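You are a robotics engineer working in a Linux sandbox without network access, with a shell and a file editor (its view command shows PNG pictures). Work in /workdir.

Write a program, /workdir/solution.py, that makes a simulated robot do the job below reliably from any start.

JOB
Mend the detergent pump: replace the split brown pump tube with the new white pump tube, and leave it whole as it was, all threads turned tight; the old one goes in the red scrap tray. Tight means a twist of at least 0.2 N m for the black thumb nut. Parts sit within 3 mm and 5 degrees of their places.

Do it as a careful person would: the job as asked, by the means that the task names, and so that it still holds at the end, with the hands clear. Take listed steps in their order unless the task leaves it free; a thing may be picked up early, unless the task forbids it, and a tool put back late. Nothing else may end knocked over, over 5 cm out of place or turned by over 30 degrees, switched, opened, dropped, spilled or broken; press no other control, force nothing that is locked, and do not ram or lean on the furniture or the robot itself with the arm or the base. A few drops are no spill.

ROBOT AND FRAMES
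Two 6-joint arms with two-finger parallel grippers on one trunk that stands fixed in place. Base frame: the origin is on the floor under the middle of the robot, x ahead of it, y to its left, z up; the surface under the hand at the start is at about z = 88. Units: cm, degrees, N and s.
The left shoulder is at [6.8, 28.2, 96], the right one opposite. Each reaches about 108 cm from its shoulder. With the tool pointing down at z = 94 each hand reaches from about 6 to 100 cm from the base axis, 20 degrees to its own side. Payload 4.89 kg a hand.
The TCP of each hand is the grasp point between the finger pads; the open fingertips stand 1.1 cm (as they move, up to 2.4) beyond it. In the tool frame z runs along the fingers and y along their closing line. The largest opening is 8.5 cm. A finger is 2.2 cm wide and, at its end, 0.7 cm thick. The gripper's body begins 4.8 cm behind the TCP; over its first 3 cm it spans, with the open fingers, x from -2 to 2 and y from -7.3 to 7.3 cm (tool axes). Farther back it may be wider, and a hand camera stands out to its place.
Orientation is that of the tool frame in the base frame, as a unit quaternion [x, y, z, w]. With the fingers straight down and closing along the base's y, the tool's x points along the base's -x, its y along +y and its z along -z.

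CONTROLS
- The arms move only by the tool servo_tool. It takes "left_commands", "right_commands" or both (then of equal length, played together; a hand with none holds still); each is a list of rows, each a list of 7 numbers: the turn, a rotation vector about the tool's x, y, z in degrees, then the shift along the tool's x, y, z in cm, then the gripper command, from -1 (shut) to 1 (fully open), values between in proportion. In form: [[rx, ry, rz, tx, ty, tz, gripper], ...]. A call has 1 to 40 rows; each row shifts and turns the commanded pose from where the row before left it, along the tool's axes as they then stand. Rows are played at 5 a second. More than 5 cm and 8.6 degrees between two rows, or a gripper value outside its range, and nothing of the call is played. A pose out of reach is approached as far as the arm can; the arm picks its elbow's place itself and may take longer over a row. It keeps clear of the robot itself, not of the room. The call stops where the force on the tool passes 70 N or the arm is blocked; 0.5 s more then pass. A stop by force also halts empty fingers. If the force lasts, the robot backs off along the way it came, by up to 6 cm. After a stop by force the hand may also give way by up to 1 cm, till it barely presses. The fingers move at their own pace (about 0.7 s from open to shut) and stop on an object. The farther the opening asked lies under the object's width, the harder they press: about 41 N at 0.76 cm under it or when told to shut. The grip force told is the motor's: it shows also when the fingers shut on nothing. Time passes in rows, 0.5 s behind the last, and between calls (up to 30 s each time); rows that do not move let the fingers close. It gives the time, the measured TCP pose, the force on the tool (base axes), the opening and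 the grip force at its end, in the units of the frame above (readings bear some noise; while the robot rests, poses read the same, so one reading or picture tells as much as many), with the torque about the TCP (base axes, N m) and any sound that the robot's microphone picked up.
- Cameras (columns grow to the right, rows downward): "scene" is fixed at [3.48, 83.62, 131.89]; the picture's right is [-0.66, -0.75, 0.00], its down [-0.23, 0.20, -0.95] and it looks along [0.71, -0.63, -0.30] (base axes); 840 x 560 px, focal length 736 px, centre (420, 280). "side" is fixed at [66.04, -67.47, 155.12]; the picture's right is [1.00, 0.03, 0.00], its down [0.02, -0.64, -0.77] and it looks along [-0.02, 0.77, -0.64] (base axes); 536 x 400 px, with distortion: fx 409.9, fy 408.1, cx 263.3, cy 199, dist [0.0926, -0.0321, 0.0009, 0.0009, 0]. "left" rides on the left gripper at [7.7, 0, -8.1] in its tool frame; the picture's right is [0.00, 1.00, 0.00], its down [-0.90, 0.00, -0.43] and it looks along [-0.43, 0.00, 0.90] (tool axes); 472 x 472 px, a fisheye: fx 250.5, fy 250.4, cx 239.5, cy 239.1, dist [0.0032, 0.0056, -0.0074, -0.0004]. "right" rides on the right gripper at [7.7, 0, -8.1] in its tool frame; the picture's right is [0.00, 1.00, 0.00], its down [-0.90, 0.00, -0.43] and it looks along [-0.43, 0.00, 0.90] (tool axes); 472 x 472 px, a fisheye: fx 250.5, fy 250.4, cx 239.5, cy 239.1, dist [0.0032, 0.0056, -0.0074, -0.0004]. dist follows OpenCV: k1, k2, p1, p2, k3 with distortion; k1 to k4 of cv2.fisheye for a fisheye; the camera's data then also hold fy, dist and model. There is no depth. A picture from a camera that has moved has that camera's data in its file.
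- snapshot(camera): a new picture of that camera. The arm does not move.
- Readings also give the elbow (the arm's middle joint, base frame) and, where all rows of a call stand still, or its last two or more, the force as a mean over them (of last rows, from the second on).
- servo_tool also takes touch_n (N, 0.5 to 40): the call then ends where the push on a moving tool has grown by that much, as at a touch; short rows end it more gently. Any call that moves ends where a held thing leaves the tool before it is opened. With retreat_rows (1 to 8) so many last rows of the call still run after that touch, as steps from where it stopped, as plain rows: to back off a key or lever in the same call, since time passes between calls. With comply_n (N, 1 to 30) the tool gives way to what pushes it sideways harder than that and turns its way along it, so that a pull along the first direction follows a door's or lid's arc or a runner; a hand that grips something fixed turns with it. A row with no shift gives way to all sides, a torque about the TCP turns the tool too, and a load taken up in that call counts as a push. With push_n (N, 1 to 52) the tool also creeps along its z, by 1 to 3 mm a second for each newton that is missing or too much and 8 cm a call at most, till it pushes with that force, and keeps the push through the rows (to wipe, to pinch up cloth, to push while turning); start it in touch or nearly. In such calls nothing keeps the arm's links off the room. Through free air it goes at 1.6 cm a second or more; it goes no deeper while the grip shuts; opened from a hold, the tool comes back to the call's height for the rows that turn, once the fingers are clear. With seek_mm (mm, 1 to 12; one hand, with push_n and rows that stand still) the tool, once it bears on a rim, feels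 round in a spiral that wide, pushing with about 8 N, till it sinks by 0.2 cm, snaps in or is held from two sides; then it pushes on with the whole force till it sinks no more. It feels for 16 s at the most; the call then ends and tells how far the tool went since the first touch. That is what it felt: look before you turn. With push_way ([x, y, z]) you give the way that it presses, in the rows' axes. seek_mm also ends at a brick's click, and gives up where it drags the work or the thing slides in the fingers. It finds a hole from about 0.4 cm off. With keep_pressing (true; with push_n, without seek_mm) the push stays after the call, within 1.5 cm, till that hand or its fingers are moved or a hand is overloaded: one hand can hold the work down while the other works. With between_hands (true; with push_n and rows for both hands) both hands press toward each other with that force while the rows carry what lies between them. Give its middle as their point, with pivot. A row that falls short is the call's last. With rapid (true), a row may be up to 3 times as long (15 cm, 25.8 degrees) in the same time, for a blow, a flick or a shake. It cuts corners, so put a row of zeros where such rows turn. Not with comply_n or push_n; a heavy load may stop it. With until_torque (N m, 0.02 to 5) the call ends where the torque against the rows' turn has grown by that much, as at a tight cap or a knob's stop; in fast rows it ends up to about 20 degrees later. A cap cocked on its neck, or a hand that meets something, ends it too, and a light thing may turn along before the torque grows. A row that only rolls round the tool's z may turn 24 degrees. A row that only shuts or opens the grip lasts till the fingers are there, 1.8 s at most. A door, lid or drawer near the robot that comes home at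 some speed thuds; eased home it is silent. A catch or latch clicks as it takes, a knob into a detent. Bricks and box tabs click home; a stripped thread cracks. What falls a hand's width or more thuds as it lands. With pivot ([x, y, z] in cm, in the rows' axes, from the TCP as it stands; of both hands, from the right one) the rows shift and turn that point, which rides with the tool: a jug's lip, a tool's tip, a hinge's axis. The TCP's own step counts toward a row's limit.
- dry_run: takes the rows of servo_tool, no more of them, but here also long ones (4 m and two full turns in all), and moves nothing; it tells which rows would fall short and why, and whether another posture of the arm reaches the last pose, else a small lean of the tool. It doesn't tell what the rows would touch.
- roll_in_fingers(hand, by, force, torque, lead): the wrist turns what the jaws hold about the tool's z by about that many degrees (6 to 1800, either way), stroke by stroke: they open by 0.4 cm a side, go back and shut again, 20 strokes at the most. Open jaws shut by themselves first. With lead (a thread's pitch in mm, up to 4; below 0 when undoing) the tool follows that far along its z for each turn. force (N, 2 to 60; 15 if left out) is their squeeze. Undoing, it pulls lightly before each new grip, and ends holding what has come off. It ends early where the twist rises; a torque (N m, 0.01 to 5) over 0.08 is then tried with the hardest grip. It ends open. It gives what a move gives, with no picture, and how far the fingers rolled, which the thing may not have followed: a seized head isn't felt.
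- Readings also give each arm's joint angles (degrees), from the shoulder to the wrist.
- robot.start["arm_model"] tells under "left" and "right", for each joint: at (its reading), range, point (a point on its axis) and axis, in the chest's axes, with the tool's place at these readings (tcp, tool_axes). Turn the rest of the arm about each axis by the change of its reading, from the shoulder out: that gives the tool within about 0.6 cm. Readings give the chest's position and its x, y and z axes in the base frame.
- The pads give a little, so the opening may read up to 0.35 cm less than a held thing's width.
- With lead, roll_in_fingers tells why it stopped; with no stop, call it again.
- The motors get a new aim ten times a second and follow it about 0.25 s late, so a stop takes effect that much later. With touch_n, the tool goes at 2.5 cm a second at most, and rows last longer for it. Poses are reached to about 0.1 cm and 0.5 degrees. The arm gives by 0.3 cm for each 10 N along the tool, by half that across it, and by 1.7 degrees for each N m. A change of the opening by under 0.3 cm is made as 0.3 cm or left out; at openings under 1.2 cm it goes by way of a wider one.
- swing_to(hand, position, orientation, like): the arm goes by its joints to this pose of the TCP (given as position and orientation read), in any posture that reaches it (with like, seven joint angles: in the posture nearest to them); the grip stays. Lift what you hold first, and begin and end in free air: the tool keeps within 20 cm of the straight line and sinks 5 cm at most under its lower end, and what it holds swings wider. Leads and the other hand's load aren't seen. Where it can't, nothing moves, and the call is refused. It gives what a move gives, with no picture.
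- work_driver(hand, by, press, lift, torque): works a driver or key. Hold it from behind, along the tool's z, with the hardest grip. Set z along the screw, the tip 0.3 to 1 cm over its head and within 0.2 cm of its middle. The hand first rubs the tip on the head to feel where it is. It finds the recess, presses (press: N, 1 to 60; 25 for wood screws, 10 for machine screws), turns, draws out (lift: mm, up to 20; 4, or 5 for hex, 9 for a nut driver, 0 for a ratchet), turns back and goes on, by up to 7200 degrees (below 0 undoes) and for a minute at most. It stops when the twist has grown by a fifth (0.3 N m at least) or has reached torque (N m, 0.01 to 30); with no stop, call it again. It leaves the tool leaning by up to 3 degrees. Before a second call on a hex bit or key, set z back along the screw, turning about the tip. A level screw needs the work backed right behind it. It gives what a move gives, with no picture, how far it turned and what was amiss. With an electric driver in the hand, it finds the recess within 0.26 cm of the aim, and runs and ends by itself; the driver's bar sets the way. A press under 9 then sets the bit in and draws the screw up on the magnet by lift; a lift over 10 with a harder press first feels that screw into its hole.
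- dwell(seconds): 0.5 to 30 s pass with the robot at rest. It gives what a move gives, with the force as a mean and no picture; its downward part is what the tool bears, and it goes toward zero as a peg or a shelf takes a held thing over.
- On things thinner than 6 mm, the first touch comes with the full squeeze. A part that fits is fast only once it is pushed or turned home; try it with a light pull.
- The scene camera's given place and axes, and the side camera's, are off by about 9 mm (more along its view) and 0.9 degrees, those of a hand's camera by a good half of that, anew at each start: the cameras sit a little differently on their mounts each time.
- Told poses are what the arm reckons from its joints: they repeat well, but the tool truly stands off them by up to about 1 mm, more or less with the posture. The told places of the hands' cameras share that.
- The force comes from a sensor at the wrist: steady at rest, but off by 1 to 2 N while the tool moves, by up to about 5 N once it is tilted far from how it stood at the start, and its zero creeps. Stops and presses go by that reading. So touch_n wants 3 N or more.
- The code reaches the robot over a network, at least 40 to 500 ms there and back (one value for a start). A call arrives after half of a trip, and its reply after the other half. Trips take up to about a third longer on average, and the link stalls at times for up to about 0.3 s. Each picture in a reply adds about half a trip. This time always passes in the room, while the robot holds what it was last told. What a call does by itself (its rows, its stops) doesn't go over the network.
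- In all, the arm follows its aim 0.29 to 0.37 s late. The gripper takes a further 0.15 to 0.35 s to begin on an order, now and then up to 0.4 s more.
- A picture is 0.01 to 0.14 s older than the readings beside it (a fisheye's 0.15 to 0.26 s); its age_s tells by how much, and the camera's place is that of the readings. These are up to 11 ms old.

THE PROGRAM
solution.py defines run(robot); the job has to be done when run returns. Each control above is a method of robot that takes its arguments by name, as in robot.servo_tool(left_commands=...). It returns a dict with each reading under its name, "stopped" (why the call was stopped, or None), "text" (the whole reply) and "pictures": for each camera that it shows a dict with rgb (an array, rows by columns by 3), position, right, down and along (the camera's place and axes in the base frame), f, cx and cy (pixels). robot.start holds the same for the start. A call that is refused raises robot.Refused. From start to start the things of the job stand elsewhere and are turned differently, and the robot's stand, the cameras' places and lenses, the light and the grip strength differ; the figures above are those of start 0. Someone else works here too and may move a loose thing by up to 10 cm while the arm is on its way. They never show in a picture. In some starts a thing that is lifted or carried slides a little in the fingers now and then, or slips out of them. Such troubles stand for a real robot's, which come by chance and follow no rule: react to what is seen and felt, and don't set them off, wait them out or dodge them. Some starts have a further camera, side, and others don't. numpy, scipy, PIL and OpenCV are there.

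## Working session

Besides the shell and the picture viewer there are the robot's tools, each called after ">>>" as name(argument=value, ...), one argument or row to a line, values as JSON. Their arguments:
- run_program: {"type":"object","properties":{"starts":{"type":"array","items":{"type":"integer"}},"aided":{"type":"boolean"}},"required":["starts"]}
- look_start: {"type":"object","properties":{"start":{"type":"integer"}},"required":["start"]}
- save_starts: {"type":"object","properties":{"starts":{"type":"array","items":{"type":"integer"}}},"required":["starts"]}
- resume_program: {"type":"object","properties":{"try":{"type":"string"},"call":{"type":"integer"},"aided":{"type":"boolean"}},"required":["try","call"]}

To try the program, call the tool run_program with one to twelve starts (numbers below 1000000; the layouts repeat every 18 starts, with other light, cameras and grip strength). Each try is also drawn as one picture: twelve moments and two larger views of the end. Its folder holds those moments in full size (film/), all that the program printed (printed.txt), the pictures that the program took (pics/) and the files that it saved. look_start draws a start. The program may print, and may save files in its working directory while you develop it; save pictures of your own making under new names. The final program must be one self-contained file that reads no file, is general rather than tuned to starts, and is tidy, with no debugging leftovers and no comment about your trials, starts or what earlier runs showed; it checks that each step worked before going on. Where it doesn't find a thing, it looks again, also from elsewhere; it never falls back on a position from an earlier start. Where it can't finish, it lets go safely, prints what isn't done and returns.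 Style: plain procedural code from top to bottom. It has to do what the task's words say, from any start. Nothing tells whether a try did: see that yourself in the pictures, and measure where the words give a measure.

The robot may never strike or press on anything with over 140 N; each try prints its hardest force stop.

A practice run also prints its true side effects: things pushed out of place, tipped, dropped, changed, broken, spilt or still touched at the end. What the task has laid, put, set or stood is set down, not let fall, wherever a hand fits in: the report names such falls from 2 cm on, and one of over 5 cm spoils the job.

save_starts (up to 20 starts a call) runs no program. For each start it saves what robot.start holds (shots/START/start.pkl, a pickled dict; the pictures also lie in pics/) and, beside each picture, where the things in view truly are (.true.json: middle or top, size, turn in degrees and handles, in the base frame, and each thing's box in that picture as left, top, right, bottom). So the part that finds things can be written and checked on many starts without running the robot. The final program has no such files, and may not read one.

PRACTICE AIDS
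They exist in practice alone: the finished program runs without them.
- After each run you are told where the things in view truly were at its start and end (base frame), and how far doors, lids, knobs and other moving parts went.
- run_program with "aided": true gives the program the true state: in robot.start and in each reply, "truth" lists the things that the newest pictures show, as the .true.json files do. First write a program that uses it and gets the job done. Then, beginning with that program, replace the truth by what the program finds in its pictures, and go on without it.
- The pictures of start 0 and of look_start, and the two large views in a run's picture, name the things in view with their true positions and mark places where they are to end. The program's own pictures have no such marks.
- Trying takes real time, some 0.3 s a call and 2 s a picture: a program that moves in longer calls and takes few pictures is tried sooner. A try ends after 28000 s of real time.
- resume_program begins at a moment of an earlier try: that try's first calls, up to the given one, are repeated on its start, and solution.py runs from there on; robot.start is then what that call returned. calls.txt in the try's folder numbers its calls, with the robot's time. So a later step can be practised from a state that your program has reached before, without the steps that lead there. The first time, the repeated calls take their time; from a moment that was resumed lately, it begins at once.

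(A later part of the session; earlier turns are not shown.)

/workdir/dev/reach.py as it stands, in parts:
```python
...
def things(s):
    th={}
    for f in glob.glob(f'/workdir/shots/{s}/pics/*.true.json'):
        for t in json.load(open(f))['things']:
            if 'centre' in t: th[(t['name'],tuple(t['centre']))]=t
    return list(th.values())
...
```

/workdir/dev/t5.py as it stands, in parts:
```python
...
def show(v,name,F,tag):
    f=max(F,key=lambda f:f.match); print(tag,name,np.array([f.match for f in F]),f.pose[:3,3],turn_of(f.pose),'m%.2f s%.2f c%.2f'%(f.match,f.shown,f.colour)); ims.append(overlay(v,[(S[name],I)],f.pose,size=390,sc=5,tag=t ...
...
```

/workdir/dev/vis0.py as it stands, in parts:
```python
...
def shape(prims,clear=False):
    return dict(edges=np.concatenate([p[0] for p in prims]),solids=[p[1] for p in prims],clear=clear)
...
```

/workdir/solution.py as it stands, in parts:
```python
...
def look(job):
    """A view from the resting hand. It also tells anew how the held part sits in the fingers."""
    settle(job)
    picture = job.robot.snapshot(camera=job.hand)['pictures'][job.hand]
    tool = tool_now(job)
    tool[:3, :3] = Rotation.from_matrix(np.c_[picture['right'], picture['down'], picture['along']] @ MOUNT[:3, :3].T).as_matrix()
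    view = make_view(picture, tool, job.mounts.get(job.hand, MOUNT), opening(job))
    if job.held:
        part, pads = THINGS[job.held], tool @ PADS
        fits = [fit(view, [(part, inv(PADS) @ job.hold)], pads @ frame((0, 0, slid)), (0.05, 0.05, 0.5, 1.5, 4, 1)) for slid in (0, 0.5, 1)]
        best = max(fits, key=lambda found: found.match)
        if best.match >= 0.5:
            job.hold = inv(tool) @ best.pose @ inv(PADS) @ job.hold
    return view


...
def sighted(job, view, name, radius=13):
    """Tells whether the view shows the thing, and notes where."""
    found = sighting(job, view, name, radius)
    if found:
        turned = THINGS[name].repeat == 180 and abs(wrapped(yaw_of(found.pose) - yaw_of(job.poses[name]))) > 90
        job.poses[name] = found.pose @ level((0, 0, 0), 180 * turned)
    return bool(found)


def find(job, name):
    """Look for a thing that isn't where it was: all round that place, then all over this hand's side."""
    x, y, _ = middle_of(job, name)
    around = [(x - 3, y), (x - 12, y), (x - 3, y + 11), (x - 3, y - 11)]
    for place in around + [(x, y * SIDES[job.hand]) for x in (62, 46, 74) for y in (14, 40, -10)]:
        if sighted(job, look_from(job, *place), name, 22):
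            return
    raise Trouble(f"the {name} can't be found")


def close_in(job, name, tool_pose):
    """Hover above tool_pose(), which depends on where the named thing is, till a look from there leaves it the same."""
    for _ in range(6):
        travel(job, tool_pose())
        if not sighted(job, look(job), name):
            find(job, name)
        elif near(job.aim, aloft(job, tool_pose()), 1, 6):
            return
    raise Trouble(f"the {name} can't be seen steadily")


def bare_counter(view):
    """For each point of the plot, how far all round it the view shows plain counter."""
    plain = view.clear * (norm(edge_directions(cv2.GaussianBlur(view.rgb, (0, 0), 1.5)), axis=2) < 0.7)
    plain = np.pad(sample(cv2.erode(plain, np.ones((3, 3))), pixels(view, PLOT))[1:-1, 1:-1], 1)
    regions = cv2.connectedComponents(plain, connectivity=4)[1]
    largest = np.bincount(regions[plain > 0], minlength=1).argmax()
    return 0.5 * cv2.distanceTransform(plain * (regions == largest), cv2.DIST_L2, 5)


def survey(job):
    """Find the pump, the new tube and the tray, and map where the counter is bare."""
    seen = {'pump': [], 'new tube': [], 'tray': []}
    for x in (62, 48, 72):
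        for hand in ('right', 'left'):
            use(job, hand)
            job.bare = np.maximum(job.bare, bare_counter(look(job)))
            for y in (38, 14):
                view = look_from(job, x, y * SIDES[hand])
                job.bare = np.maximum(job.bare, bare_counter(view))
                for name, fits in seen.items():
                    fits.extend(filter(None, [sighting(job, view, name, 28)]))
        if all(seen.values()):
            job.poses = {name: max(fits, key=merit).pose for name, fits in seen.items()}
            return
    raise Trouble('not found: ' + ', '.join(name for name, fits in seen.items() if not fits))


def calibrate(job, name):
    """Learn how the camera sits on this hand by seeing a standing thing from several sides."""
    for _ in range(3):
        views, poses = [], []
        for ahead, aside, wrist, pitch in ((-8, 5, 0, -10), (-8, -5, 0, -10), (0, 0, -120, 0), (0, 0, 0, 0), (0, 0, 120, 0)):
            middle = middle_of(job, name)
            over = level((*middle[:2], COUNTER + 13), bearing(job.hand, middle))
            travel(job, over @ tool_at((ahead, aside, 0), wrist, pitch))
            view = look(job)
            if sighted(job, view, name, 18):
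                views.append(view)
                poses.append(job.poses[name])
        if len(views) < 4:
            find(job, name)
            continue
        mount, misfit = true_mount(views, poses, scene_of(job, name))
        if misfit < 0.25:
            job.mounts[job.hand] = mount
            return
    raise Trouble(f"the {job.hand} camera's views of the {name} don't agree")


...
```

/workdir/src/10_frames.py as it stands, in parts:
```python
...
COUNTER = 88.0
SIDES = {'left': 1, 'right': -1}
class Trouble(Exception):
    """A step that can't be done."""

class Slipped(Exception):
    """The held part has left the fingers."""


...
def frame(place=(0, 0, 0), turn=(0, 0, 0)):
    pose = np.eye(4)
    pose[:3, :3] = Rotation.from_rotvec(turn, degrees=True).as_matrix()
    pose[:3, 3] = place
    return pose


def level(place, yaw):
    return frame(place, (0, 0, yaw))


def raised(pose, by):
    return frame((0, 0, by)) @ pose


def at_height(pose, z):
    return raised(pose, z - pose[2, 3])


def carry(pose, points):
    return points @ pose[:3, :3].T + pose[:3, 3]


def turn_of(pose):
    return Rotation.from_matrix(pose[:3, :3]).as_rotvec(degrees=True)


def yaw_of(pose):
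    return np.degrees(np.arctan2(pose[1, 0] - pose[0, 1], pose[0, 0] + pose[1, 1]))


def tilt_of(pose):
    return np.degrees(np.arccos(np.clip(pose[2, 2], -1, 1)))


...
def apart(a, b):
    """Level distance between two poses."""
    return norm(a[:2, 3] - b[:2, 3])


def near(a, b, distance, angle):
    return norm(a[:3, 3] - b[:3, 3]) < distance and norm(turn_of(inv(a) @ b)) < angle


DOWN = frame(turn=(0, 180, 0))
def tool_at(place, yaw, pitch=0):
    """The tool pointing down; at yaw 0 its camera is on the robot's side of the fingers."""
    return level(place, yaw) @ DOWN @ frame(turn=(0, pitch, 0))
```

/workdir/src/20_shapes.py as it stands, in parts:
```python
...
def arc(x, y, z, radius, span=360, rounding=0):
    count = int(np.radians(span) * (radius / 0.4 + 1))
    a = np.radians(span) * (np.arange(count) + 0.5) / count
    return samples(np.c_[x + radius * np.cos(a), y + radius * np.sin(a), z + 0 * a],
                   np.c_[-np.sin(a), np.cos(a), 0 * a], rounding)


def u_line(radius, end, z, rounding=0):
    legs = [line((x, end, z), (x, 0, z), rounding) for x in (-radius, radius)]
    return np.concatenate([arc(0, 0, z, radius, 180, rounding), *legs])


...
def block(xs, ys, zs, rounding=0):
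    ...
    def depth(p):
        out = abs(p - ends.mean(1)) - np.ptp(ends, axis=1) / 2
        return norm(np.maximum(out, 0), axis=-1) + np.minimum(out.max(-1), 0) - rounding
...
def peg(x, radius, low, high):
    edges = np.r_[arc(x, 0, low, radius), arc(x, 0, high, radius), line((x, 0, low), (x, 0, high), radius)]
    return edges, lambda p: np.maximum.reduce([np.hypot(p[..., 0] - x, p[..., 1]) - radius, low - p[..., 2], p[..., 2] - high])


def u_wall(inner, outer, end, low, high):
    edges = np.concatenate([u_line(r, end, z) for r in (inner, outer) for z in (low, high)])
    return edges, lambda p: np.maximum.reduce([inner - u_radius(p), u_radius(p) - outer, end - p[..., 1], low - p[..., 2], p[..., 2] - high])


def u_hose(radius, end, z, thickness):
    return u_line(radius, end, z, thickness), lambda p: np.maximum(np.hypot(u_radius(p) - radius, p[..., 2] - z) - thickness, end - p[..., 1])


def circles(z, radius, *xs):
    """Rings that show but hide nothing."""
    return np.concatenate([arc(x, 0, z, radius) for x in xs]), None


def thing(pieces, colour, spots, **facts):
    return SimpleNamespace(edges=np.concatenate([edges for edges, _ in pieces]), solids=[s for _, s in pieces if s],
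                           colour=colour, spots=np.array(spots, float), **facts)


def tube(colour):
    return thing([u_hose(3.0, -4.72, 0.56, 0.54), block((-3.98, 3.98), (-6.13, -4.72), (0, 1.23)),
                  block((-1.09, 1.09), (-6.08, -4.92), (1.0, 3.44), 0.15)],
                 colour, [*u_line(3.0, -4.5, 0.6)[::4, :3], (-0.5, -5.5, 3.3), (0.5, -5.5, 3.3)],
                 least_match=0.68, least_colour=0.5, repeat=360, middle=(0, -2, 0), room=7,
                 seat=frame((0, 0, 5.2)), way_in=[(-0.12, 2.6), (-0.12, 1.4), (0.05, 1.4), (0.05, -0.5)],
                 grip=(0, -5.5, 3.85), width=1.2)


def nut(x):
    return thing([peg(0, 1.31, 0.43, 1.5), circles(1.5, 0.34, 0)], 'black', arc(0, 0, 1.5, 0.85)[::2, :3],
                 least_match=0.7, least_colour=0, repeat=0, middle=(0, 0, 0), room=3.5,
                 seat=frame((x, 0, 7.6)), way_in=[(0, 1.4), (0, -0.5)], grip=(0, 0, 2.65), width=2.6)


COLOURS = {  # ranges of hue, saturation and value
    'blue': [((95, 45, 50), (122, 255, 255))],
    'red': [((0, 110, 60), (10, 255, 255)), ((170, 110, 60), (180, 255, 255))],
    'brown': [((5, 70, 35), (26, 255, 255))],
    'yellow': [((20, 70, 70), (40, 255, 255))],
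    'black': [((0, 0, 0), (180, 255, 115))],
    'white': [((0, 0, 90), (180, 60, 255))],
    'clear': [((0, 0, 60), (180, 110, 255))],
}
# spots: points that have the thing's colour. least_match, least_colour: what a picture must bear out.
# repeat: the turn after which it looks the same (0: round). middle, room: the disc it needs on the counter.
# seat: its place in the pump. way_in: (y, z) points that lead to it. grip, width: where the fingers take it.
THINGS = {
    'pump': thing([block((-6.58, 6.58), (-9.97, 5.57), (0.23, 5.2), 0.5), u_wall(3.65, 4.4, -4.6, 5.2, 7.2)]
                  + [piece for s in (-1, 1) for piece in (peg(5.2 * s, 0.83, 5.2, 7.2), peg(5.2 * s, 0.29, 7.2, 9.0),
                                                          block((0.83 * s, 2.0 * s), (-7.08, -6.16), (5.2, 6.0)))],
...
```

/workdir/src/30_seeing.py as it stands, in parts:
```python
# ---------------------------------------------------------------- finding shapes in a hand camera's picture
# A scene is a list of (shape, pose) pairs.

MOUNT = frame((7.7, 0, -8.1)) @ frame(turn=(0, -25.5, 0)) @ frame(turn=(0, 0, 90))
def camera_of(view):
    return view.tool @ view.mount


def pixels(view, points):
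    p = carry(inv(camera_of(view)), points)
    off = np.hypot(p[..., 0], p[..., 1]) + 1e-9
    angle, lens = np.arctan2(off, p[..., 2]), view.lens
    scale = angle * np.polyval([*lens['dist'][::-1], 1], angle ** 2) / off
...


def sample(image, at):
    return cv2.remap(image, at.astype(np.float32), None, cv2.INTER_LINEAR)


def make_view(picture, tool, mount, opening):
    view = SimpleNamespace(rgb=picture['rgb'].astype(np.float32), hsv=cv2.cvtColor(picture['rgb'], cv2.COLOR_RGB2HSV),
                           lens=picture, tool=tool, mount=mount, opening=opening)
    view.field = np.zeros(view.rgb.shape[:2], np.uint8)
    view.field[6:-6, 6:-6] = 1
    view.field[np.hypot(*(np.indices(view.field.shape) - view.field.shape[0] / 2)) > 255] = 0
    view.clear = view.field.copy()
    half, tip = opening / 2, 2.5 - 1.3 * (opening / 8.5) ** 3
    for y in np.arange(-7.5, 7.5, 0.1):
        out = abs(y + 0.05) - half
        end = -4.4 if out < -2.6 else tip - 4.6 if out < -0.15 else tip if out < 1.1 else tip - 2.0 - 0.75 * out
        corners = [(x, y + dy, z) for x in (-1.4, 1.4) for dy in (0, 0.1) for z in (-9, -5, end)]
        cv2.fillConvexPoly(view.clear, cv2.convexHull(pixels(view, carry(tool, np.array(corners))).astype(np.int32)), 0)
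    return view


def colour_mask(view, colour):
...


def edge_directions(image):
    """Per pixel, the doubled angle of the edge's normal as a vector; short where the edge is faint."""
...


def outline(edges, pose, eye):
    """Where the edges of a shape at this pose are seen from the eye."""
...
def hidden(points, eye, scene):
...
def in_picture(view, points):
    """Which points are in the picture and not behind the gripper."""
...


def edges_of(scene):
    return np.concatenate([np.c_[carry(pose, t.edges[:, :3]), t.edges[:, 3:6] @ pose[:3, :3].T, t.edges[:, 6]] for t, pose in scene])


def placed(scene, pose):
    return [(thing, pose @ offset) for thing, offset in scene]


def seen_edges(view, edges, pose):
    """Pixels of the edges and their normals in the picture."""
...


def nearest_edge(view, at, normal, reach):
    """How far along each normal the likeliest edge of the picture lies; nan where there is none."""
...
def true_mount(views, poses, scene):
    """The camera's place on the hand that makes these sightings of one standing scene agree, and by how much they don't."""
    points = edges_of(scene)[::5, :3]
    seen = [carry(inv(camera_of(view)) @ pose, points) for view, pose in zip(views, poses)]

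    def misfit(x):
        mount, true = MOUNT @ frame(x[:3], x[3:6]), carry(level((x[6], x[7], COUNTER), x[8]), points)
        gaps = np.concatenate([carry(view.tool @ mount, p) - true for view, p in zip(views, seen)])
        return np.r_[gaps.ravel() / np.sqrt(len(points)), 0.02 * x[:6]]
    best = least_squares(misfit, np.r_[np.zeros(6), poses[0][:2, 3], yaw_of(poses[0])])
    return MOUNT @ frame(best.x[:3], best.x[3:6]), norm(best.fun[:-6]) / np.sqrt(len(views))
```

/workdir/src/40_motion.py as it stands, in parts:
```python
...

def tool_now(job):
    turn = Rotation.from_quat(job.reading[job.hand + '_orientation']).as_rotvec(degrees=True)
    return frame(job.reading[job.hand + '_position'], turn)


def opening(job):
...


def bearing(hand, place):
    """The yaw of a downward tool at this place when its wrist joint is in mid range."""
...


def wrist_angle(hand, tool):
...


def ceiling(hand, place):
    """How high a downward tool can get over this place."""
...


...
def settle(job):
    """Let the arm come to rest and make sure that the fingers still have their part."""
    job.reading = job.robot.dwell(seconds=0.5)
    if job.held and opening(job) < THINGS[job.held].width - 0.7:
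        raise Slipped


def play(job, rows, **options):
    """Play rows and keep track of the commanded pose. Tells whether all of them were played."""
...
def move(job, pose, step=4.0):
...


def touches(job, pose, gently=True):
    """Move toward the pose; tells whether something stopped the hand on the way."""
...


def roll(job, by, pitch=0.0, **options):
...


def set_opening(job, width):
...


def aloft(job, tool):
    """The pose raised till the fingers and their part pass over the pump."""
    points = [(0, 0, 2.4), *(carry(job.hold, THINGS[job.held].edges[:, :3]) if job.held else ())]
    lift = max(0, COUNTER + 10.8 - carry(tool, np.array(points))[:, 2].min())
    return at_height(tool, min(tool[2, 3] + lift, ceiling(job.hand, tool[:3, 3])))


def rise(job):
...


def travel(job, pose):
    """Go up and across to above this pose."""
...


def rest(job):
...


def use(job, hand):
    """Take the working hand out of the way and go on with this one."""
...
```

```bash
cd /workdir; cat dev/mk.sh dev/wrap.py dev/log.sh dev/lk.py dev/off.py dev/vt.py dev/x1.py; ls; ls runs 2>/dev/null | tail -30
```

```text
#!/bin/bash
cd /workdir; cat src/*.py "$@" > solution.py; python -c "import ast;ast.parse(open('solution.py').read())"; python -m pyflakes solution.py 2>/dev/null; wc -l solution.py


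# ======== development logging (not part of the final program)
import pickle, time, traceback, functools
_F = open('dev.txt', 'w'); _LOG = []; _J = [None]; _N = [0]; _TRUTH = [None]
np.set_printoptions(precision=2, suppress=True, linewidth=200)
def say(*a):
    print(*a, file=_F); _F.flush()
_NAMES = {'pump': ('detergent pump', (0, -2.2, 4.5)), 'tray': ('red scrap tray', (0, 0, 1.4)), 'old tube': ('split brown pump tube', (0, -1.3, 1.72)),
          'new tube': ('new white pump tube', (0, -1.3, 1.72)), 'rotor': ('pump rotor', (0, 0, 1.6)), 'cover': ('clear pump cover', (0, 0, 1.1)),
          'first nut': ('black thumb nut', (0, 0, 0.75)), 'second nut': ('black thumb nut', (0, 0, 0.75))}
def _err(name, pose):
    n, c = _NAMES[name]; c = carry(pose, np.array(c))
    ts = [t for t in (_TRUTH[0] or []) if t['name'] == n and 'centre' in t]
    if not ts: return ''
    t = min(ts, key=lambda t: norm(c - t['centre']))
    return ' ERR %s yaw %.1f tilt %.1f/%s' % (c - t['centre'], wrapped(yaw_of(pose) - t['yaw']) if THINGS[name].repeat else 0, tilt_of(pose), t['tilt'])
class _Robot:
    def __init__(s, r): s.r = r; s.start = r.start; s.Refused = r.Refused
    def __getattr__(s, k):
        def call(**kw):
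            r = getattr(s.r, k)(**kw); _N[0] += 1
            if k == 'snapshot': _TRUTH[0] = r.get('truth'); return r
            h = _J[0].hand if _J[0] else 'left'
            extra = [l for l in r['text'].split('\n') if not l.startswith(('clock', 'chest', 'left_', 'right_', 'left joints', 'right joints'))]
            if extra or k == 'roll_in_fingers' or 'touch_n' in kw:
                say('      #%d t%.0f %s %s p%s F%s T%s op%.2f %s' % (_N[0], r['clock'], k[:5], {a: b for a, b in kw.items() if 'commands' not in a and a != 'hand'}, r[h + '_position'], r[h + '_force'], r[h + '_wrist_torque'], r[h + '_opening'], '; '.join(extra)[:200]))
            return r
        return call
def _wrap(fname, after=None, before=True):
    f = globals()[fname]
    def g(job, *a, **k):
        _J[0] = job
        args = [x if isinstance(x, (str, int, float)) else getattr(x, '__name__', '') for x in a]
        if before: say('#%d t%.0f' % (_N[0], job.reading['clock']), fname, *args)
        try: out = f(job, *a, **k)
        except Exception as e:
            if fname in ('pick', 'park', 'scrap', 'mount', 'mend'): say('   !!', fname, repr(e), 'tool', tool_now(job)[:3, 3], 'op', opening(job))
            raise
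        if after: after(job, out, *a)
        return out
    g.__name__ = fname
    globals()[fname] = g
def _after_look(job, view):
    _LOG.append(dict(tag=job.held or '', cam=job.hand, pic=view.lens, reading={k: v for k, v in job.reading.items() if k not in ('pictures', 'truth')}, truth=_TRUTH[0], call=_N[0],
                     state={k: (dict(v) if isinstance(v, dict) else v) for k, v in vars(job).items() if k not in ('robot', 'reading', 'bare')}))
    with open('look%03d.pkl' % (len(_LOG) - 1), 'wb') as f: pickle.dump(_LOG[-1], f)
    s = '   look %d at %s w%.0f' % (len(_LOG) - 1, view.tool[:3, 3], wrist_angle(job.hand, view.tool))
    if job.held:
        nominal = min((inv(tool_at(THINGS[job.held].grip, a)) for a in (0, 180)), key=lambda n: norm(turn_of(inv(n) @ job.hold)))
        d = inv(PADS) @ job.hold @ inv(nominal) @ PADS
        s += ' HOLD %s %s m%.2f' % (d[:3, 3], turn_of(d), max(x.match for x in _FITS[-3:])) + _err(job.held, view.tool @ job.hold)
    say(s)
_FITS = []; _fit = fit
def fit(*a, **k):
    _FITS.append(_fit(*a, **k)); return _FITS[-1]
_sighting = sighting
def sighting(job, view, name, *a, **k):
    n = len(_FITS); t = time.time(); f = _sighting(job, view, name, *a, **k)
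    rest_ = [x for x in _FITS[n:] if (not f or apart(x.pose, f.pose) > 1) and x.shown > 0.4]
    second = max(rest_, key=lambda x: x.match, default=None)
    say('      see', name, 'NONE' if not f else '%s y%.0f m%.2f s%.2f c%.2f' % (f.pose[:3, 3], yaw_of(f.pose), f.match, f.shown, f.colour) + _err(name, f.pose),
        '' if not second else '| 2nd m%.2f c%.2f %s' % (second.match, second.colour, second.pose[:2, 3].round()), '%.1fs' % (time.time() - t))
    return f
_true_mount = true_mount
def true_mount(*a):
    m, r = _true_mount(*a); d = inv(MOUNT) @ m; say('   mount', d[:3, 3], turn_of(d), 'rms %.3f' % r); return m, r
_wrap('look', _after_look, False)
for _n in ('mend', 'survey', 'calibrate', 'find', 'pick', 'unscrew', 'let_go'): _wrap(_n)
for _n in ('park', 'scrap', 'mount', 'tighten'): _wrap(_n, lambda job, out, *a, _n=_n: say('   ->', _n, out))
_wrap('sits', lambda job, out, name: say('   -> sits', out, 'm%.2f' % _FITS[-1].match, 'off', (inv(seat_of(job, name)) @ _FITS[-1].pose)[:3, 3], turn_of(inv(seat_of(job, name)) @ _FITS[-1].pose), _err(name, seat_of(job, name))), False)
_wrap('lower', lambda job, out, goal, way: say('   lower gap %.2f' % gap_to(job, goal)), False)
_wrap('grasp', lambda job, out, name: say('   grasped op %.2f' % opening(job)), False)
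_run = run
def run(robot):
    t = time.time()
    try: _run(_Robot(robot))
    except Exception: say(traceback.format_exc()); raise
    say('real %.0f s, %d calls' % (time.time() - t, _N[0]))
#!/bin/bash
# log.sh RUN [from-pattern] : condensed dev log
f=/workdir/runs/$1/dev.txt
sed 's/; the commanded pose is now the measured one//; s/ (\(left\|right\) hand): the force on the tool changed.*/ TOUCH/; s/stopped in row/row/; s/ T\[[^]]*\]//; s/  */ /g; s/\[ /[/g; s/ \]/]/g' $f | awk -v p="${2:-.}" '$0~p{on=1} on' | grep -v "touch_n': [0-9.]*} .* op[0-9.]* *$" | cut -c1-${3:-200}
import sys,pickle,cv2,numpy as np,glob
sys.path.insert(0,'/workdir/dev')
from sheet import sheet
def lk(run,i): return pickle.load(open(f'/workdir/runs/{run}/look{i:03d}.pkl','rb'))
if __name__=='__main__':
    cols,scale=int(sys.argv[1]),float(sys.argv[2]); ims=[]
    for a in sys.argv[3:]:
        name,idx=a.split(':')
        for i in [int(v) for v in idx.split(',')]:
            e=lk(name,i)
            im=cv2.resize(e['pic']['rgb'][:,:,::-1],None,fx=scale,fy=scale,interpolation=cv2.INTER_AREA if scale<1 else cv2.INTER_CUBIC)
            cv2.putText(im,f"{name[9:]}:{i} {e['tag']}",(5,18),0,0.6,(0,0,255),2); ims.append(im)
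    sheet(ims,'/workdir/pics/a.png',cols,1.0)
import sys,time,glob,pickle; sys.path.insert(0,'/workdir/dev')
from vt import *
from lk import lk
_NAMES = {'pump': ('detergent pump', (0, -2.2, 4.5)), 'tray': ('red scrap tray', (0, 0, 1.4)), 'old tube': ('split brown pump tube', (0, -1.3, 1.72)),
          'new tube': ('new white pump tube', (0, -1.3, 1.72)), 'rotor': ('pump rotor', (0, 0, 1.6)), 'cover': ('clear pump cover', (0, 0, 1.1)),
          'first nut': ('black thumb nut', (0, 0, 0.75)), 'second nut': ('black thumb nut', (0, 0, 0.75))}
def err(e,name,pose):
    n, c = _NAMES[name]; c = carry(pose, np.array(c))
    ts = [t for t in (e['truth'] or []) if t['name'] == n and 'centre' in t]
    if not ts: return ''
    t = min(ts, key=lambda t: norm(c - t['centre']))
    return ' ERR %s yaw %.1f tilt %.1f/%s' % (c - t['centre'], wrapped(yaw_of(pose) - t['yaw']) if THINGS[name].repeat else 0, tilt_of(pose), t['tilt'])
def state(run,i):
    e=lk(run,i); job=SimpleNamespace(**e['state'],reading=e['reading']); p=e['pic']
    tool=tool_now(job); tool[:3,:3]=Rotation.from_matrix(np.c_[p['right'],p['down'],p['along']]@MOUNT[:3,:3].T).as_matrix()
    return e,job,make_view(p,tool,job.mounts.get(job.hand,MOUNT),opening(job))
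def fs(f): return 'm%.2f s%.2f c%.2f'%(f.match,f.shown,f.colour)
import sys,time,glob; sys.path.insert(0,'/workdir/dev')
exec(''.join(open(f).read() for f in sorted(glob.glob('/workdir/src/[1-9]*.py'))))
from lg import load
from sheet import sheet
np.set_printoptions(precision=2,suppress=True,linewidth=200)
I=np.eye(4)
def view_of(e,K=I):
    pic=e['pic']; h=e['cam']
    C=np.eye(4); C[:3,:3]=Rotation.from_matrix(np.stack([pic['right'],pic['down'],pic['along']],1)).as_matrix()
    T=C@inv(MOUNT); T[:3,3]=e['reading'][h+'_position']
    return make_view(pic,T,MOUNT@K,e['reading'][h+'_opening'])
def tr(e,name,dy=0,dz=0):
    t=[t for t in e['truth'] if t['name']==name and 'centre' in t]
    return level(t[0]['centre'],t[0]['yaw'])@frame((0,-dy,-dz)) if t else None
def overlay(view,scene=None,pose=None,others=(),sc=2,size=None,tag='',mask=False):
    im=cv2.resize(view.rgb[:,:,::-1].astype(np.uint8),None,fx=sc,fy=sc,interpolation=cv2.INTER_CUBIC)
    if mask:
        cs,_=cv2.findContours(cv2.resize(view.clear,None,fx=sc,fy=sc,interpolation=0),cv2.RETR_LIST,cv2.CHAIN_APPROX_SIMPLE); cv2.drawContours(im,cs,-1,(255,0,255),1)
    if scene:
        eye=camera_of(view)[:3,3]; E=edges_of(scene); P,_=outline(E,pose,eye)
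        E=E[~hidden(P,eye,placed(scene,pose)+list(others))&in_picture(view,P)]
        if len(E):
          at,n=seen_edges(view,E,pose); off=nearest_edge(view,at,n,2)
          for p,nn,o in zip(at,n,off):
            q=(p+.5)*sc-.5; t=nn[::-1]*[1,-1]*sc*.6
            cv2.line(im,tuple(int(round(v*16)) for v in q-t),tuple(int(round(v*16)) for v in q+t),(0,255,0) if abs(o)<1.2 else (0,0,255),1,cv2.LINE_AA,4)
          if size:
            c=(at.max(0)+at.min(0))/2; h=np.ptp(at,axis=0).max()/2+12; b=(np.clip([*(c-h),*(c+h)],0,472)*sc).astype(int)
            im=im[b[1]:b[3],b[0]:b[2]]
    if size: im=cv2.resize(im,(size,size),interpolation=cv2.INTER_AREA)
    cv2.putText(im,tag,(4,16),0,0.5,(0,0,255),1)
    return im
S=dict(THINGS,nut=THINGS['first nut'])
FULL=[(S['pump'],I),(S['old tube'],frame((0,0,5.2))),(S['cover'],frame((0,0,7.2))),(S['nut'],frame((5.2,0,7.6))),(S['nut'],frame((-5.2,0,7.6)))]


def _t(job,name):
    n=_NAMES[name][0]; return [(t['centre'],t['yaw'],t['tilt']) for t in job.reading.get('truth',[]) if t['name']==n and 'centre' in t]
def mend(job):
    _J[0]=job; t0=time.time()
    survey(job); calibrate(job,'pump')
    dead=set(); rng=np.random.default_rng(1)
    order=list(TAKEN_OFF)+['new tube']+['first nut','rotor','cover','new tube','second nut']*8
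    for k,name in enumerate(order):
        if name in dead: continue
        if time.time()-t0>1700: break
        try:
            pick(job,name); tp=job.reading['clock']
            spot=free_spot(job,name,[job.hand])
            if k>5:
                travel(job,lying_at(job,spot+[3,4,0],40)@inv(job.hold))
            park(job,name)
        except Slipped:
            say('SLIP',name,'after %.1f s'%(job.reading['clock']-tp),'from',(tool_now(job)@job.hold)[:3,3],'yaw %.0f'%yaw_of(tool_now(job)@job.hold),_t(job,name))
            job.held, job.poses[name] = None, tool_now(job) @ job.hold
            set_opening(job, 8.5); rise(job); v=look(job); say('LANDED',_t(job,name))
            if not sighted(job,v,name): dead.add(name)
        except Trouble as e:
            say('TROUBLE',e); dead.add(name)
dev
pics
runs
shots
solution.py
src
start0
002_start0
003_start0
004_start0
005_start0
006_start0
008_start1
009_start0
010_start0
011_start0
012_start0
013_start0
014_start0
015_start0
016_start1
016_start2
016_start3
016_start4
016_start5
016_start6
017_start0
017_start5
018_start23
018_start4
```

```bash
cd /workdir; cp -r src dev/src_v1; python - <<'EOF'
import re
def sub(f, a, b, n=1):
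    s=open(f).read(); assert s.count(a)>=1, (f,a); open(f,'w').write(s.replace(a,b) if n==0 else s.replace(a,b,n))
f='src/10_frames.py'
sub(f,'''class Slipped(Exception):
    """The held part has left the fingers."""''','''class Lost(Exception):
    """The part in work has slipped out, or isn't where it should be."""''')

f='src/20_shapes.py'
s=open(f).read()
s=s[:s.index('def circles(')]+'''def circles(z, radius, *xs):
    """Rings that show but hide nothing."""
    return np.concatenate([arc(x, 0, z, radius) for x in xs]), None


def plain(piece):
    """A piece whose edges don't show."""
    return piece[0][:0], piece[1]


def hollow(piece, inside):
    return piece[0], lambda p: np.maximum(piece[1](p), -inside[1](p))


def across(point, width, *axes):
    """Ways to pinch a part at this point: along each of the axes, or else along any level one."""
    return [(np.array(point), np.multiply(axis, sign), width) for axis in axes or arc(0, 0, 0, 2.2, 180)[:, 3:6] for sign in (-1, 1)]


def thing(pieces, colour, spots, **facts):
    edges = np.concatenate([edges for edges, _ in pieces])
    return SimpleNamespace(edges=edges, points=edges[:, :3], solids=[solid for _, solid in pieces if solid],
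                           colour=colour, spots=np.array(spots, float), **facts)


def tube(colour):
    return thing([u_hose(3.0, -4.72, 0.56, 0.54), block((-3.98, 3.98), (-6.13, -4.72), (0, 1.23)),
                  block((-1.09, 1.09), (-6.08, -4.92), (1.0, 3.44), 0.15)],
                 colour, [*u_line(3.0, -4.5, 0.6)[::4, :3], (-0.5, -5.5, 3.3), (0.5, -5.5, 3.3)],
                 least_match=0.68, least_colour=0.5, repeat=360, middle=(0, -2, 0), room=7,
                 seat=frame((0, 0, 5.2)), way_in=[(-0.12, 2.6), (-0.12, 1.4), (0.05, 1.4), (0.05, -0.5)],
                 grip=(0, -5.5, 3.85), width=1.2, tilts=range(0, 61, 15),
                 pinches=across((0, -5.5, 2.7), 1.2, (0, 1, 0)) + across((0, -5.5, 2.7), 2.2, (1, 0, 0)))


def nut(x):
    return thing([peg(0, 1.31, 0.43, 1.5), peg(0, 0.7, 0, 0.43), circles(1.5, 0.34, 0)], 'black', arc(0, 0, 1.0, 0.85)[::2, :3],
                 least_match=0.65, least_colour=0, repeat=0, middle=(0, 0, 0), room=3.5,
                 seat=frame((x, 0, 7.6)), way_in=[(0, 1.4), (0, -0.5)], grip=(0, 0, 2.65), width=2.6, tilts=range(0, 181, 30),
                 pinches=across((0, 0, 0.7), 2.6) + across((0, 0, 1.2), 2.6) + across((0, 0, 0.75), 1.5, (0, 0, 1)))


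COLOURS = {  # ranges of hue, saturation and value
    'blue': [((95, 45, 50), (122, 255, 255))],
    'red': [((0, 110, 60), (10, 255, 255)), ((170, 110, 60), (180, 255, 255))],
    'brown': [((5, 70, 35), (26, 255, 255))],
    'yellow': [((20, 70, 70), (40, 255, 255))],
    'black': [((0, 0, 0), (180, 255, 115))],
    'white': [((0, 0, 90), (180, 60, 255))],
    'clear': [((0, 0, 60), (180, 110, 255))],
}
# spots: points that have the thing's colour. least_match, least_colour: what a picture must bear out.
# repeat: the turn after which it looks the same (0: round). middle, room: the disc it needs on the counter.
# seat: its place in the pump. way_in: (y, z) points that lead to it. grip, width: where the fingers take it.
# tilts, pinches: how it may lie after a fall, and where it can be taken then.
THINGS = {
    'pump': thing([block((-6.58, 6.58), (-9.97, 5.57), (0.23, 5.2), 0.5), u_wall(3.65, 4.4, -4.6, 5.2, 7.2),
                   plain(peg(0, 0.35, 5.2, 7.6))]
                  + [piece for s in (-1, 1) for piece in (peg(5.2 * s, 0.83, 5.2, 7.2), peg(5.2 * s, 0.29, 7.2, 9.0),
                                                          block((0.83 * s, 2.0 * s), (-7.08, -6.16), (5.2, 6.0)))],
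                  'blue', [(x, -9, 5) for x in (-5.5, -2, 2, 5.5)] + [(x, y, 5) for x in (-5.5, 5.5) for y in (-7.5, -6)],
                  least_match=0.45, least_colour=0.2, repeat=360, middle=(0, -2.2, 0), room=15),
    'tray': thing([hollow(block((-7.5, 7.5), (-8.5, 8.5), (0, 2.8), 0.3), block((-6.8, 6.8), (-7.8, 7.8), (0.4, 9)))],
                  'red', arc(0, 0, 1.5, 5.5)[::8, :3],
                  least_match=0.55, least_colour=0.7, repeat=180, middle=(0, 0, 0), room=11.5),
    'old tube': tube('brown'),
    'new tube': tube('white'),
    'rotor': thing([peg(0, 0.94, 0, 3.2), circles(3.2, 0.41, 0), block((-3.3, 3.3), (-0.76, 0.76), (1.3, 1.6)),
                    peg(-1.65, 0.68, 0.05, 1.25), peg(1.65, 0.68, 0.05, 1.25)],
                   'yellow', [(x, 0, 1.5) for x in (-2.8, -2.3, 2.3, 2.8)] + [(0, y, 2.8) for y in (-0.6, 0.6)],
                   least_match=0.6, least_colour=0.3, repeat=180, middle=(0, 0, 0), room=4,
                   seat=frame((0, 0, 5.2)), way_in=[(0, 3), (0, -0.5)], grip=(0, 0, 3.7), width=1.9, tilts=range(0, 181, 20),
                   pinches=across((0, 0, 2.6), 1.9) + across((0, 0, 1.45), 6.6, (1, 0, 0)) + across((0, 0, 1.6), 3.2, (0, 0, 1))),
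    'cover': thing([block((-6.4, 6.4), (-4.6, 4.6), (0, 0.4)), circles(0.4, 0.33, -5.2, 5.2), circles(2.2, 1.58, 0),
                    plain(peg(0, 1.55, 0.4, 2.15))],
                   'clear', arc(0, 0, 0.4, 3.5)[::4, :3],
                   least_match=0.5, least_colour=0, repeat=180, middle=(0, 0, 0), room=8.3,
                   seat=frame((0, 0, 7.2)), way_in=[(0, 2.4), (0, -0.5)], grip=(0, 0, 2.95), width=3.2, tilts=range(0, 61, 12),
                   pinches=across((0, 0, 1.6), 3.2)),
    'first nut': nut(5.2),
    'second nut': nut(-5.2),
}


def placed(scene, pose):
    """A scene is a list of (thing, pose) pairs; this one moved as a whole."""
    return [(thing, pose @ offset) for thing, offset in scene]


def clearance(points, scene):
    """How near the points come to the counter or the scene; below zero inside them."""
    depths = [depth(carry(inv(pose), points)).min() for thing, pose in scene for depth in thing.solids]
    return min([points[:, 2].min() - COUNTER, *depths])


def gripper_end(y, opening):
    """How far the gripper reaches along the tool's z at this y, with a little to spare."""
    out, tip = abs(y) - opening / 2, 2.5 - 1.3 * (opening / 8.5) ** 3
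    return -4.4 if out < -2.6 else tip - 4.6 if out < -0.15 else tip if out < 1.1 else tip - 2.0 - 0.75 * out


def hand_points(opening):
    """Points that fill the fingers, the gripper's body and its camera, in the tool's frame."""
    ys = [side * y for y in np.arange(opening / 2, 7.5, 0.3) for side in (-1, 1)]
    fingers = [(x, y, gripper_end(y, opening) - back) for x in (-1.2, -0.6, 0, 0.6, 1.2) for y in ys for back in (0, 0.7, 1.4, 2.1)]
    body = [(x, y, z) for x in np.arange(-4.5, 10, 1.4) for y in np.arange(-4.2, 4.3, 1.4) for z in (-7, -10, -14, -18, -22)]
    return np.array(fingers + body)


'''
open(f,'w').write(s)

f='src/30_seeing.py'
s=open(f).read()
s=s.replace("# A scene is a list of (shape, pose) pairs.\n","")
a=s.index("    half, tip = opening / 2"); b=s.index("        cv2.fillConvexPoly")
s=s[:a]+'''    for y in np.arange(-7.5, 7.5, 0.1):
        corners = [(x, y + dy, z) for x in (-1.4, 1.4) for dy in (0, 0.1) for z in (-9, -5, gripper_end(y + 0.05, opening))]
'''+s[b:]
s=s.replace('''def placed(scene, pose):
    return [(thing, pose @ offset) for thing, offset in scene]


''','')
s=s.replace("carry(pose, t.edges[:, :3])","carry(pose, t.points)")
a=s.index("def fit("); b=s.index("def true_mount")
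s=s[:a]+'''def visible_edges(view, scene, pose, others):
    """The edges of the scene that this view shows, and their share of those that are turned to it."""
    eye, edges = camera_of(view)[:3, 3], edges_of(scene)
    points, along = outline(edges, pose, eye)
    facing = norm(np.cross(along, points - eye), axis=1) > 0.25 * norm(points - eye, axis=1)
    exposed = facing & ~hidden(points, eye, placed(scene, pose))
    visible = exposed & in_picture(view, points) & ~hidden(points, eye, others)
    return edges[visible], visible.sum() / exposed.sum()


def edge_misses(view, edges, pose, nudged, span):
    """A row for each edge: how far off the picture's edge is, then how far each nudged pose moves it."""
    at, normal = seen_edges(view, edges, pose)
    moves = [((pixels(view, outline(edges, p, camera_of(view)[:3, 3])[0]) - at) * normal).sum(1) for p in nudged]
    return np.column_stack([nearest_edge(view, at, normal, span), *moves])


def edges_match(view, edges, pose):
    at, normal = seen_edges(view, edges, pose)
    doubled = np.c_[normal[:, 0] ** 2 - normal[:, 1] ** 2, 2 * normal.prod(1)]
    aligned = (sample(edge_directions(view.rgb), at[None])[0] * doubled).sum(1) > 0.35
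    return aligned & (abs(nearest_edge(view, at, normal, 2)) < 1.2)


def colours_match(view, thing, pose):
    spots = carry(pose, thing.spots)
    return sample(colour_mask(view, thing.colour), pixels(view, spots)[None])[0][in_picture(view, spots)]


def fit(views, scene, pose, spread, reach=0.4, others=()):
    """Move the scene from this pose till its edges lie on those of the pictures.

    spread tells how far it may shift along and turn about its own axes, reach how far off an edge may be at first.
    Gives the pose, the share of its edges that is shown, and the shares of those and of its colour that match.
    """
    reach *= views[0].lens['f'] / norm(pose[:3, 3] - camera_of(views[0])[:3, 3])
    change, found, spread = np.zeros(6), pose, np.array(spread, float)
    for turn, span in enumerate(np.geomspace(max(reach, 2), 2, 8).tolist() + [2, 2]):
        if turn % 4 == 0:
            edges, shares = zip(*(visible_edges(view, scene, found, others) for view in views))
            sights = [sight for sight in zip(views, edges) if len(sight[1]) >= 10]
            if not sights:
                return SimpleNamespace(pose=pose, match=0.0, shown=0.0, colour=0.0)
        nudged = [pose @ frame(*(change + 1e-3 * d).reshape(2, 3)) for d in np.eye(6)]
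        misses = np.concatenate([edge_misses(*sight, found, nudged, span) for sight in sights])
        misses = misses[np.isfinite(misses[:, 0])]
        off, slopes, step = misses[:, 0], misses[:, 1:] / 1e-3, np.zeros(6)
        for _ in range(3):
            weighted = slopes.T / (0.3 * span) ** 2 / (1 + ((off - slopes @ step) / (span / 3)) ** 2)
            step = np.linalg.solve(weighted @ slopes + np.diag(spread ** -2), weighted @ off - change / spread ** 2)
        change = change + step
        found = pose @ frame(*change.reshape(2, 3))
    colours = np.concatenate([colours_match(view, *placed(scene, found)[0]) for view, _ in sights])
    return SimpleNamespace(pose=found, match=np.concatenate([edges_match(*sight, found) for sight in sights]).mean(),
                           shown=np.mean(shares), colour=colours.sum() / max(len(colours), 1))


def plan_of(scene, lie):
    """The scene seen from above as it lies: points on its level edges, their normals' angles, and its coloured spots."""
    eye = np.array([0, 0, 40.0])
    points, along = outline(edges_of(scene), lie, eye)
    keep = np.flatnonzero((abs(along[:, 2]) < 0.8) & ~hidden(points, eye, placed(scene, lie)))
    keep = keep[::len(keep) // 130 + 1]
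    return points[keep], np.degrees(np.arctan2(along[keep, 1], along[keep, 0])) + 90, carry(lie, scene[0][0].spots)


def flat_layers(views, colour, x, y, levels):
    """The pictures laid flat at each level: how well they bear out an edge, for twelve normals, and last the colour."""
    layers = np.zeros((13, len(levels), *x.shape), np.float32)
    normals = np.float32([(np.cos(a), np.sin(a)) for a in np.arange(12) * np.pi / 6])
    for view in views:
        smooth, mask = cv2.GaussianBlur(view.rgb, (0, 0), 0.8), colour_mask(view, colour)
        for k, z in enumerate(levels):
            at = pixels(view, np.dstack([x, y, 0 * x + z]))
            clear = cv2.erode(sample(view.clear, at), np.ones((3, 3)))
            directions = cv2.GaussianBlur(edge_directions(sample(smooth, at)) * clear[..., None], (0, 0), 1)
            layers[:12, k] += np.tensordot(normals, directions, (1, 2))
            layers[12, k] += sample(mask, at) * clear
    return layers


def search(views, scene, centre, radius, heights, count, lies=(np.eye(4),)):
    """The likeliest poses of the scene within radius of the centre and between these heights above the counter.

    For each way it may lie and each yaw, its plan is slid over the pictures laid flat.
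    """
    plans = [plan_of(scene, lie) for lie in lies]
    extent = np.concatenate([np.r_[points, spots] for points, _, spots in plans])
    size, steps = norm(extent[:, :2], axis=1).max(), int(2 * (heights[1] - heights[0])) + 1
    cell = max(0.25, size / 40)
    inner, margin = 2 * int(radius / cell) + 1, int(size / cell) + 2
    axis = (np.arange(inner + 2 * margin) - margin - inner // 2) * cell
    x, y = np.meshgrid(centre[0] + axis, centre[1] + axis)
    levels = COUNTER + heights[0] + 0.5 * np.arange(steps + int(2 * extent[:, 2].max()) + 1)
    layers = flat_layers(views, scene[0][0].colour, x, y, levels)

    def mean_at(points, kinds):
        total = np.zeros((steps, inner, inner), np.float32)
        for kind, (i, j, k) in zip(kinds, np.round(points / (cell, cell, 0.5)).astype(int) + (margin, margin, 0)):
            total += layers[kind, max(k, 0):max(k, 0) + steps, j:j + inner, i:i + inner]
        return total / len(points)

    peaks = []
    for lie, (points, angles, spots) in zip(lies, plans):
        best, best_yaw = np.full((2, steps, inner, inner), -1, np.float32)
        for yaw in np.arange(0, 360, np.degrees(2 * cell / size)):
            turned = level((0, 0, 0), yaw)
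            score = mean_at(carry(turned, points), np.round((angles + yaw) / 15).astype(int) % 12)
            score += 0.5 * mean_at(carry(turned, spots), [12] * len(spots))
            best_yaw[score > best] = yaw
            best = np.maximum(best, score)
        for _ in range(max(2, count // len(lies))):
            k, j, i = np.unravel_index(best.argmax(), best.shape)
            peaks.append((best[k, j, i], level((x[0, i + margin], y[j + margin, 0], levels[k]), best_yaw[k, j, i]) @ lie))
            best[:, max(j - 4, 0):j + 5, max(i - 4, 0):i + 5] = -1
    return [pose for _, pose in sorted(peaks, key=lambda peak: -peak[0])[:count]]


'''+s[b:]
s=s.replace('''    """The camera's place on the hand that makes these sightings of one standing scene agree, and by how much they don't."""''',
'''    """The camera's place on the hand that makes these sightings of a standing scene agree, its pose then, and the misfit."""''')
s=s.replace('''    def misfit(x):
        mount, true = MOUNT @ frame(x[:3], x[3:6]), carry(level((x[6], x[7], COUNTER), x[8]), points)
        gaps = np.concatenate([carry(view.tool @ mount, p) - true for view, p in zip(views, seen)])
''','''    def solution(x):
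        return MOUNT @ frame(x[:3], x[3:6]), level((x[6], x[7], COUNTER), x[8])

    def misfit(x):
        mount, pose = solution(x)
        gaps = np.concatenate([carry(view.tool @ mount, p) - carry(pose, points) for view, p in zip(views, seen)])
''')
s=s.replace("    return MOUNT @ frame(best.x[:3], best.x[3:6]), norm(best.fun[:-6]) / np.sqrt(len(views))","    return *solution(best.x), norm(best.fun[:-6]) / np.sqrt(len(views))")
open(f,'w').write(s)

f='src/40_motion.py'
sub(f,'''    if job.held and opening(job) < THINGS[job.held].width - 0.7:
        raise Slipped
''','''    if job.held and opening(job) < 0.5:
        job.poses[job.held], job.held = tool_now(job) @ job.hold, None
        raise Lost
''')
sub(f,'''def aloft(job, tool):
    """The pose raised till the fingers and their part pass over the pump."""
    points = [(0, 0, 2.4), *(carry(job.hold, THINGS[job.held].edges[:, :3]) if job.held else ())]
    lift = max(0, COUNTER + 10.8 - carry(tool, np.array(points))[:, 2].min())
    return at_height(tool, min(tool[2, 3] + lift, ceiling(job.hand, tool[:3, 3])))
''','''def wrist_of(tool):
    return carry(tool, np.array([0, 0, -WRIST]))


def lowest(job, tool):
    """The height of the fingertips or of the held part, whichever is lower."""
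    points = [(-1.1, 0, 2.3), (1.1, 0, 2.3), *(carry(job.hold, THINGS[job.held].points) if job.held else ())]
    return carry(tool, np.array(points))[:, 2].min()


def aloft(job, tool):
    """The pose raised till the fingers and their part pass over the pump, as far as the arm reaches."""
    wrist = wrist_of(tool)
    return raised(tool, min(max(0, COUNTER + 10.8 - lowest(job, tool)), ceiling(job.hand, wrist) + WRIST - wrist[2]))
''')
sub(f,'''def tool_now(job):''','''WRIST = 24.5


def tool_now(job):''')
EOF
cat > src/50_finding.py <<'EOF'
# ---------------------------------------------------------------- keeping track of the things
# job.poses holds where the loose things were last seen, job.mounted the parts on the pump, in the pump's frame.

PLOT = np.stack(np.meshgrid(np.arange(24, 90, 0.5), np.arange(-50, 62, 0.5), COUNTER), -1)[:, :, 0]
PADS = frame((0, 0, 1.5))


def scene_of(job, name):
    parts = job.mounted if name == 'pump' else {}
    return [(THINGS[name], np.eye(4))] + [(THINGS[part], seat) for part, seat in parts.items()]


def surroundings(job, name):
    return [item for other, pose in job.poses.items() if other != name for item in placed(scene_of(job, other), pose)]


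def middle_of(job, name):
    return carry(job.poses[name], np.array(THINGS[name].middle))


def on_counter(pose):
    return level((*pose[:2, 3], COUNTER), yaw_of(pose))


def off_counter(name, pose):
    """How far the thing is from standing flat on the counter."""
    return norm(carry(pose - on_counter(pose), THINGS[name].points), axis=1).max()


def look(job):
    """A view from the resting hand. It also tells anew how the held part sits in the fingers."""
    settle(job)
    picture = job.robot.snapshot(camera=job.hand)['pictures'][job.hand]
    tool = tool_now(job)
    tool[:3, :3] = Rotation.from_matrix(np.c_[picture['right'], picture['down'], picture['along']] @ MOUNT[:3, :3].T).as_matrix()
    view = make_view(picture, tool, job.mounts.get(job.hand, MOUNT), opening(job))
    if job.held:
        scene, pads = [(THINGS[job.held], inv(PADS) @ job.hold)], tool @ PADS
        fits = [fit([view], scene, pads @ frame((0, 0, slid)), (0.05, 0.05, 0.5, 1.5, 4, 1)) for slid in (0, 0.5, 1)]
        best = max(fits, key=lambda found: found.match)
        if best.match >= 0.5:
            job.hold = inv(tool) @ best.pose @ inv(PADS) @ job.hold
    return view


def look_from(job, x, y, wrist=0, height=20):
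    place = np.array([max(x, 34), y, COUNTER + height])
    while ceiling(job.hand, place) < place[2]:
        place[:2] += 0.02 * ((6, 42 * SIDES[job.hand]) - place[:2])
    travel(job, tool_at(place, bearing(job.hand, place) + wrist))
    return look(job)


def likeliest(job, name, fits):
    """The best of the fits that the pictures bear out and that isn't another thing of the same shape, or None."""
    thing = THINGS[name]
    twins = [carry(pose, thing.points.mean(0)) for other, pose in surroundings(job, name) if len(other.points) == len(thing.points)]
    fits = [found for found in fits if found.match >= thing.least_match and found.colour >= thing.least_colour and found.shown > 0.4
            and all(norm(carry(found.pose, thing.points.mean(0)) - twin) > 1 for twin in twins)]
    return max(fits, key=merit, default=None)


def merit(found):
    return found.match * found.shown ** 0.3


def note(job, name, pose):
    """Keep the thing's new pose; of two that look alike, the one that is nearer to the last."""
    alike = [pose @ level((0, 0, 0), turn) for turn in range(0, 360, THINGS[name].repeat or 360)]
    job.poses[name] = min(alike, key=lambda new: norm(turn_of(inv(new) @ job.poses[name])))


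def sighting(job, view, name, radius=13):
    """The best fit of the standing thing in this view, within radius of the hand, or None."""
    scene, others = scene_of(job, name), [(THINGS[job.held], view.tool @ job.hold)] if job.held not in (None, 'cover') else []
    heights, spread = ((0, 0), (0.5, 0.5, 0.03, 0.1, 0.1, 3)) if job.hand in job.mounts else ((-2, 2), (1, 1, 0.7, 1, 1, 3))
    starts = search([view], scene, view.tool[:2, 3], radius, heights, 5)
    if name in job.poses:
        last = job.poses[name]
        starts.append(last if off_counter(name, last) > 0.3 else on_counter(last))
    return likeliest(job, name, [fit([view], scene, pose, spread, 0.5, others) for pose in starts])


def sighted(job, view, name, radius=13):
    """Tells whether the view shows the thing, and notes where."""
    found = sighting(job, view, name, radius)
    if found:
        note(job, name, found.pose)
    return bool(found)


def places_round(job, name):
    """Where to look for a thing: where it was last seen, then farther and farther out."""
    steps = sorted(np.ndindex(5, 5), key=lambda step: np.hypot(step[0] - 1.9, step[1] - 2))
    places = middle_of(job, name)[:2] + 12 * (np.array(steps) - 2)
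    return [place for place in places if place[1] * SIDES[job.hand] > -20]


def find(job, name):
    """Find a standing thing that isn't where it was."""
    if not any(sighted(job, look_from(job, *place), name, 22) for place in places_round(job, name)):
        raise Trouble(f"the {name} can't be found")


def lies_of(part):
    """The ways a part may lie, with its middle over the origin and its lowest point level with it."""
    step = part.tilts.step
    turns = [level((0, 0, 0), -yaw) @ frame(turn=(tilt, 0, 0)) @ level((0, 0, 0), yaw) for tilt in part.tilts
             for yaw in np.arange(0, part.repeat or 1, step / max(np.sin(np.radians(tilt)), 0.01))]
    return [frame(-np.r_[carry(turn, part.points).mean(0)[:2], carry(turn, part.points)[:, 2].min()]) @ turn for turn in turns]


def tracing(job, views, name, centre):
    """The best fit of the part in these views, however it lies, or None. It neither floats nor sinks into things."""
    part, scene, others = THINGS[name], scene_of(job, name), surroundings(job, name)
    starts = search(views, scene, centre, 11, (0, 9.5), 20, lies_of(part))
    fits = [fit(views, scene, pose, (0.5, 0.5, 0.5, 10, 10, 10), 0.6, others) for pose in starts]
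    for found in fits:
        gap = clearance(carry(found.pose, part.points), others)
        found.match -= np.interp(gap, (-0.5, -0.12, 0.2, 2), (0.35, 0, 0, 0.2))
    return likeliest(job, name, fits)


def trace(job, name):
    """Find a part that may have fallen, on the counter or on something, by looking from three sides."""
    places = places_round(job, name)
    for _ in places[:]:
        centre = places.pop(0)
        views = [look_from(job, *centre, wrist, 16.5) for wrist in (-120, 0, 120)]
        sighted(job, views[1], 'pump')
        found = tracing(job, views, name, centre)
        if found:
            note(job, name, found.pose)
            if norm(middle_of(job, name)[:2] - centre) < 6:
                return
            places.insert(0, middle_of(job, name)[:2])
    raise Trouble(f"the {name} can't be found")


def close_in(job, name, tool_pose):
    """Hover above tool_pose(), which depends on where the named thing is, till a look from there leaves it the same."""
    for _ in range(6):
        last = job.poses[name]
        travel(job, tool_pose())
        view = look(job)
        seen = sighted(job, view, name)
        if name not in ('pump', 'tray') and not (seen and apart(job.poses[name], last) < 1.5):
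            raise Lost
        if not seen:
            find(job, name)
        elif near(job.aim, aloft(job, tool_pose()), 1, 6):
            return view
    raise Trouble(f"the {name} can't be seen steadily")


def bare_counter(view):
    """For each point of the plot, how far all round it the view shows plain counter."""
    bare = view.clear * (norm(edge_directions(cv2.GaussianBlur(view.rgb, (0, 0), 1.5)), axis=2) < 0.7)
    bare = np.pad(sample(cv2.erode(bare, np.ones((3, 3))), pixels(view, PLOT))[1:-1, 1:-1], 1)
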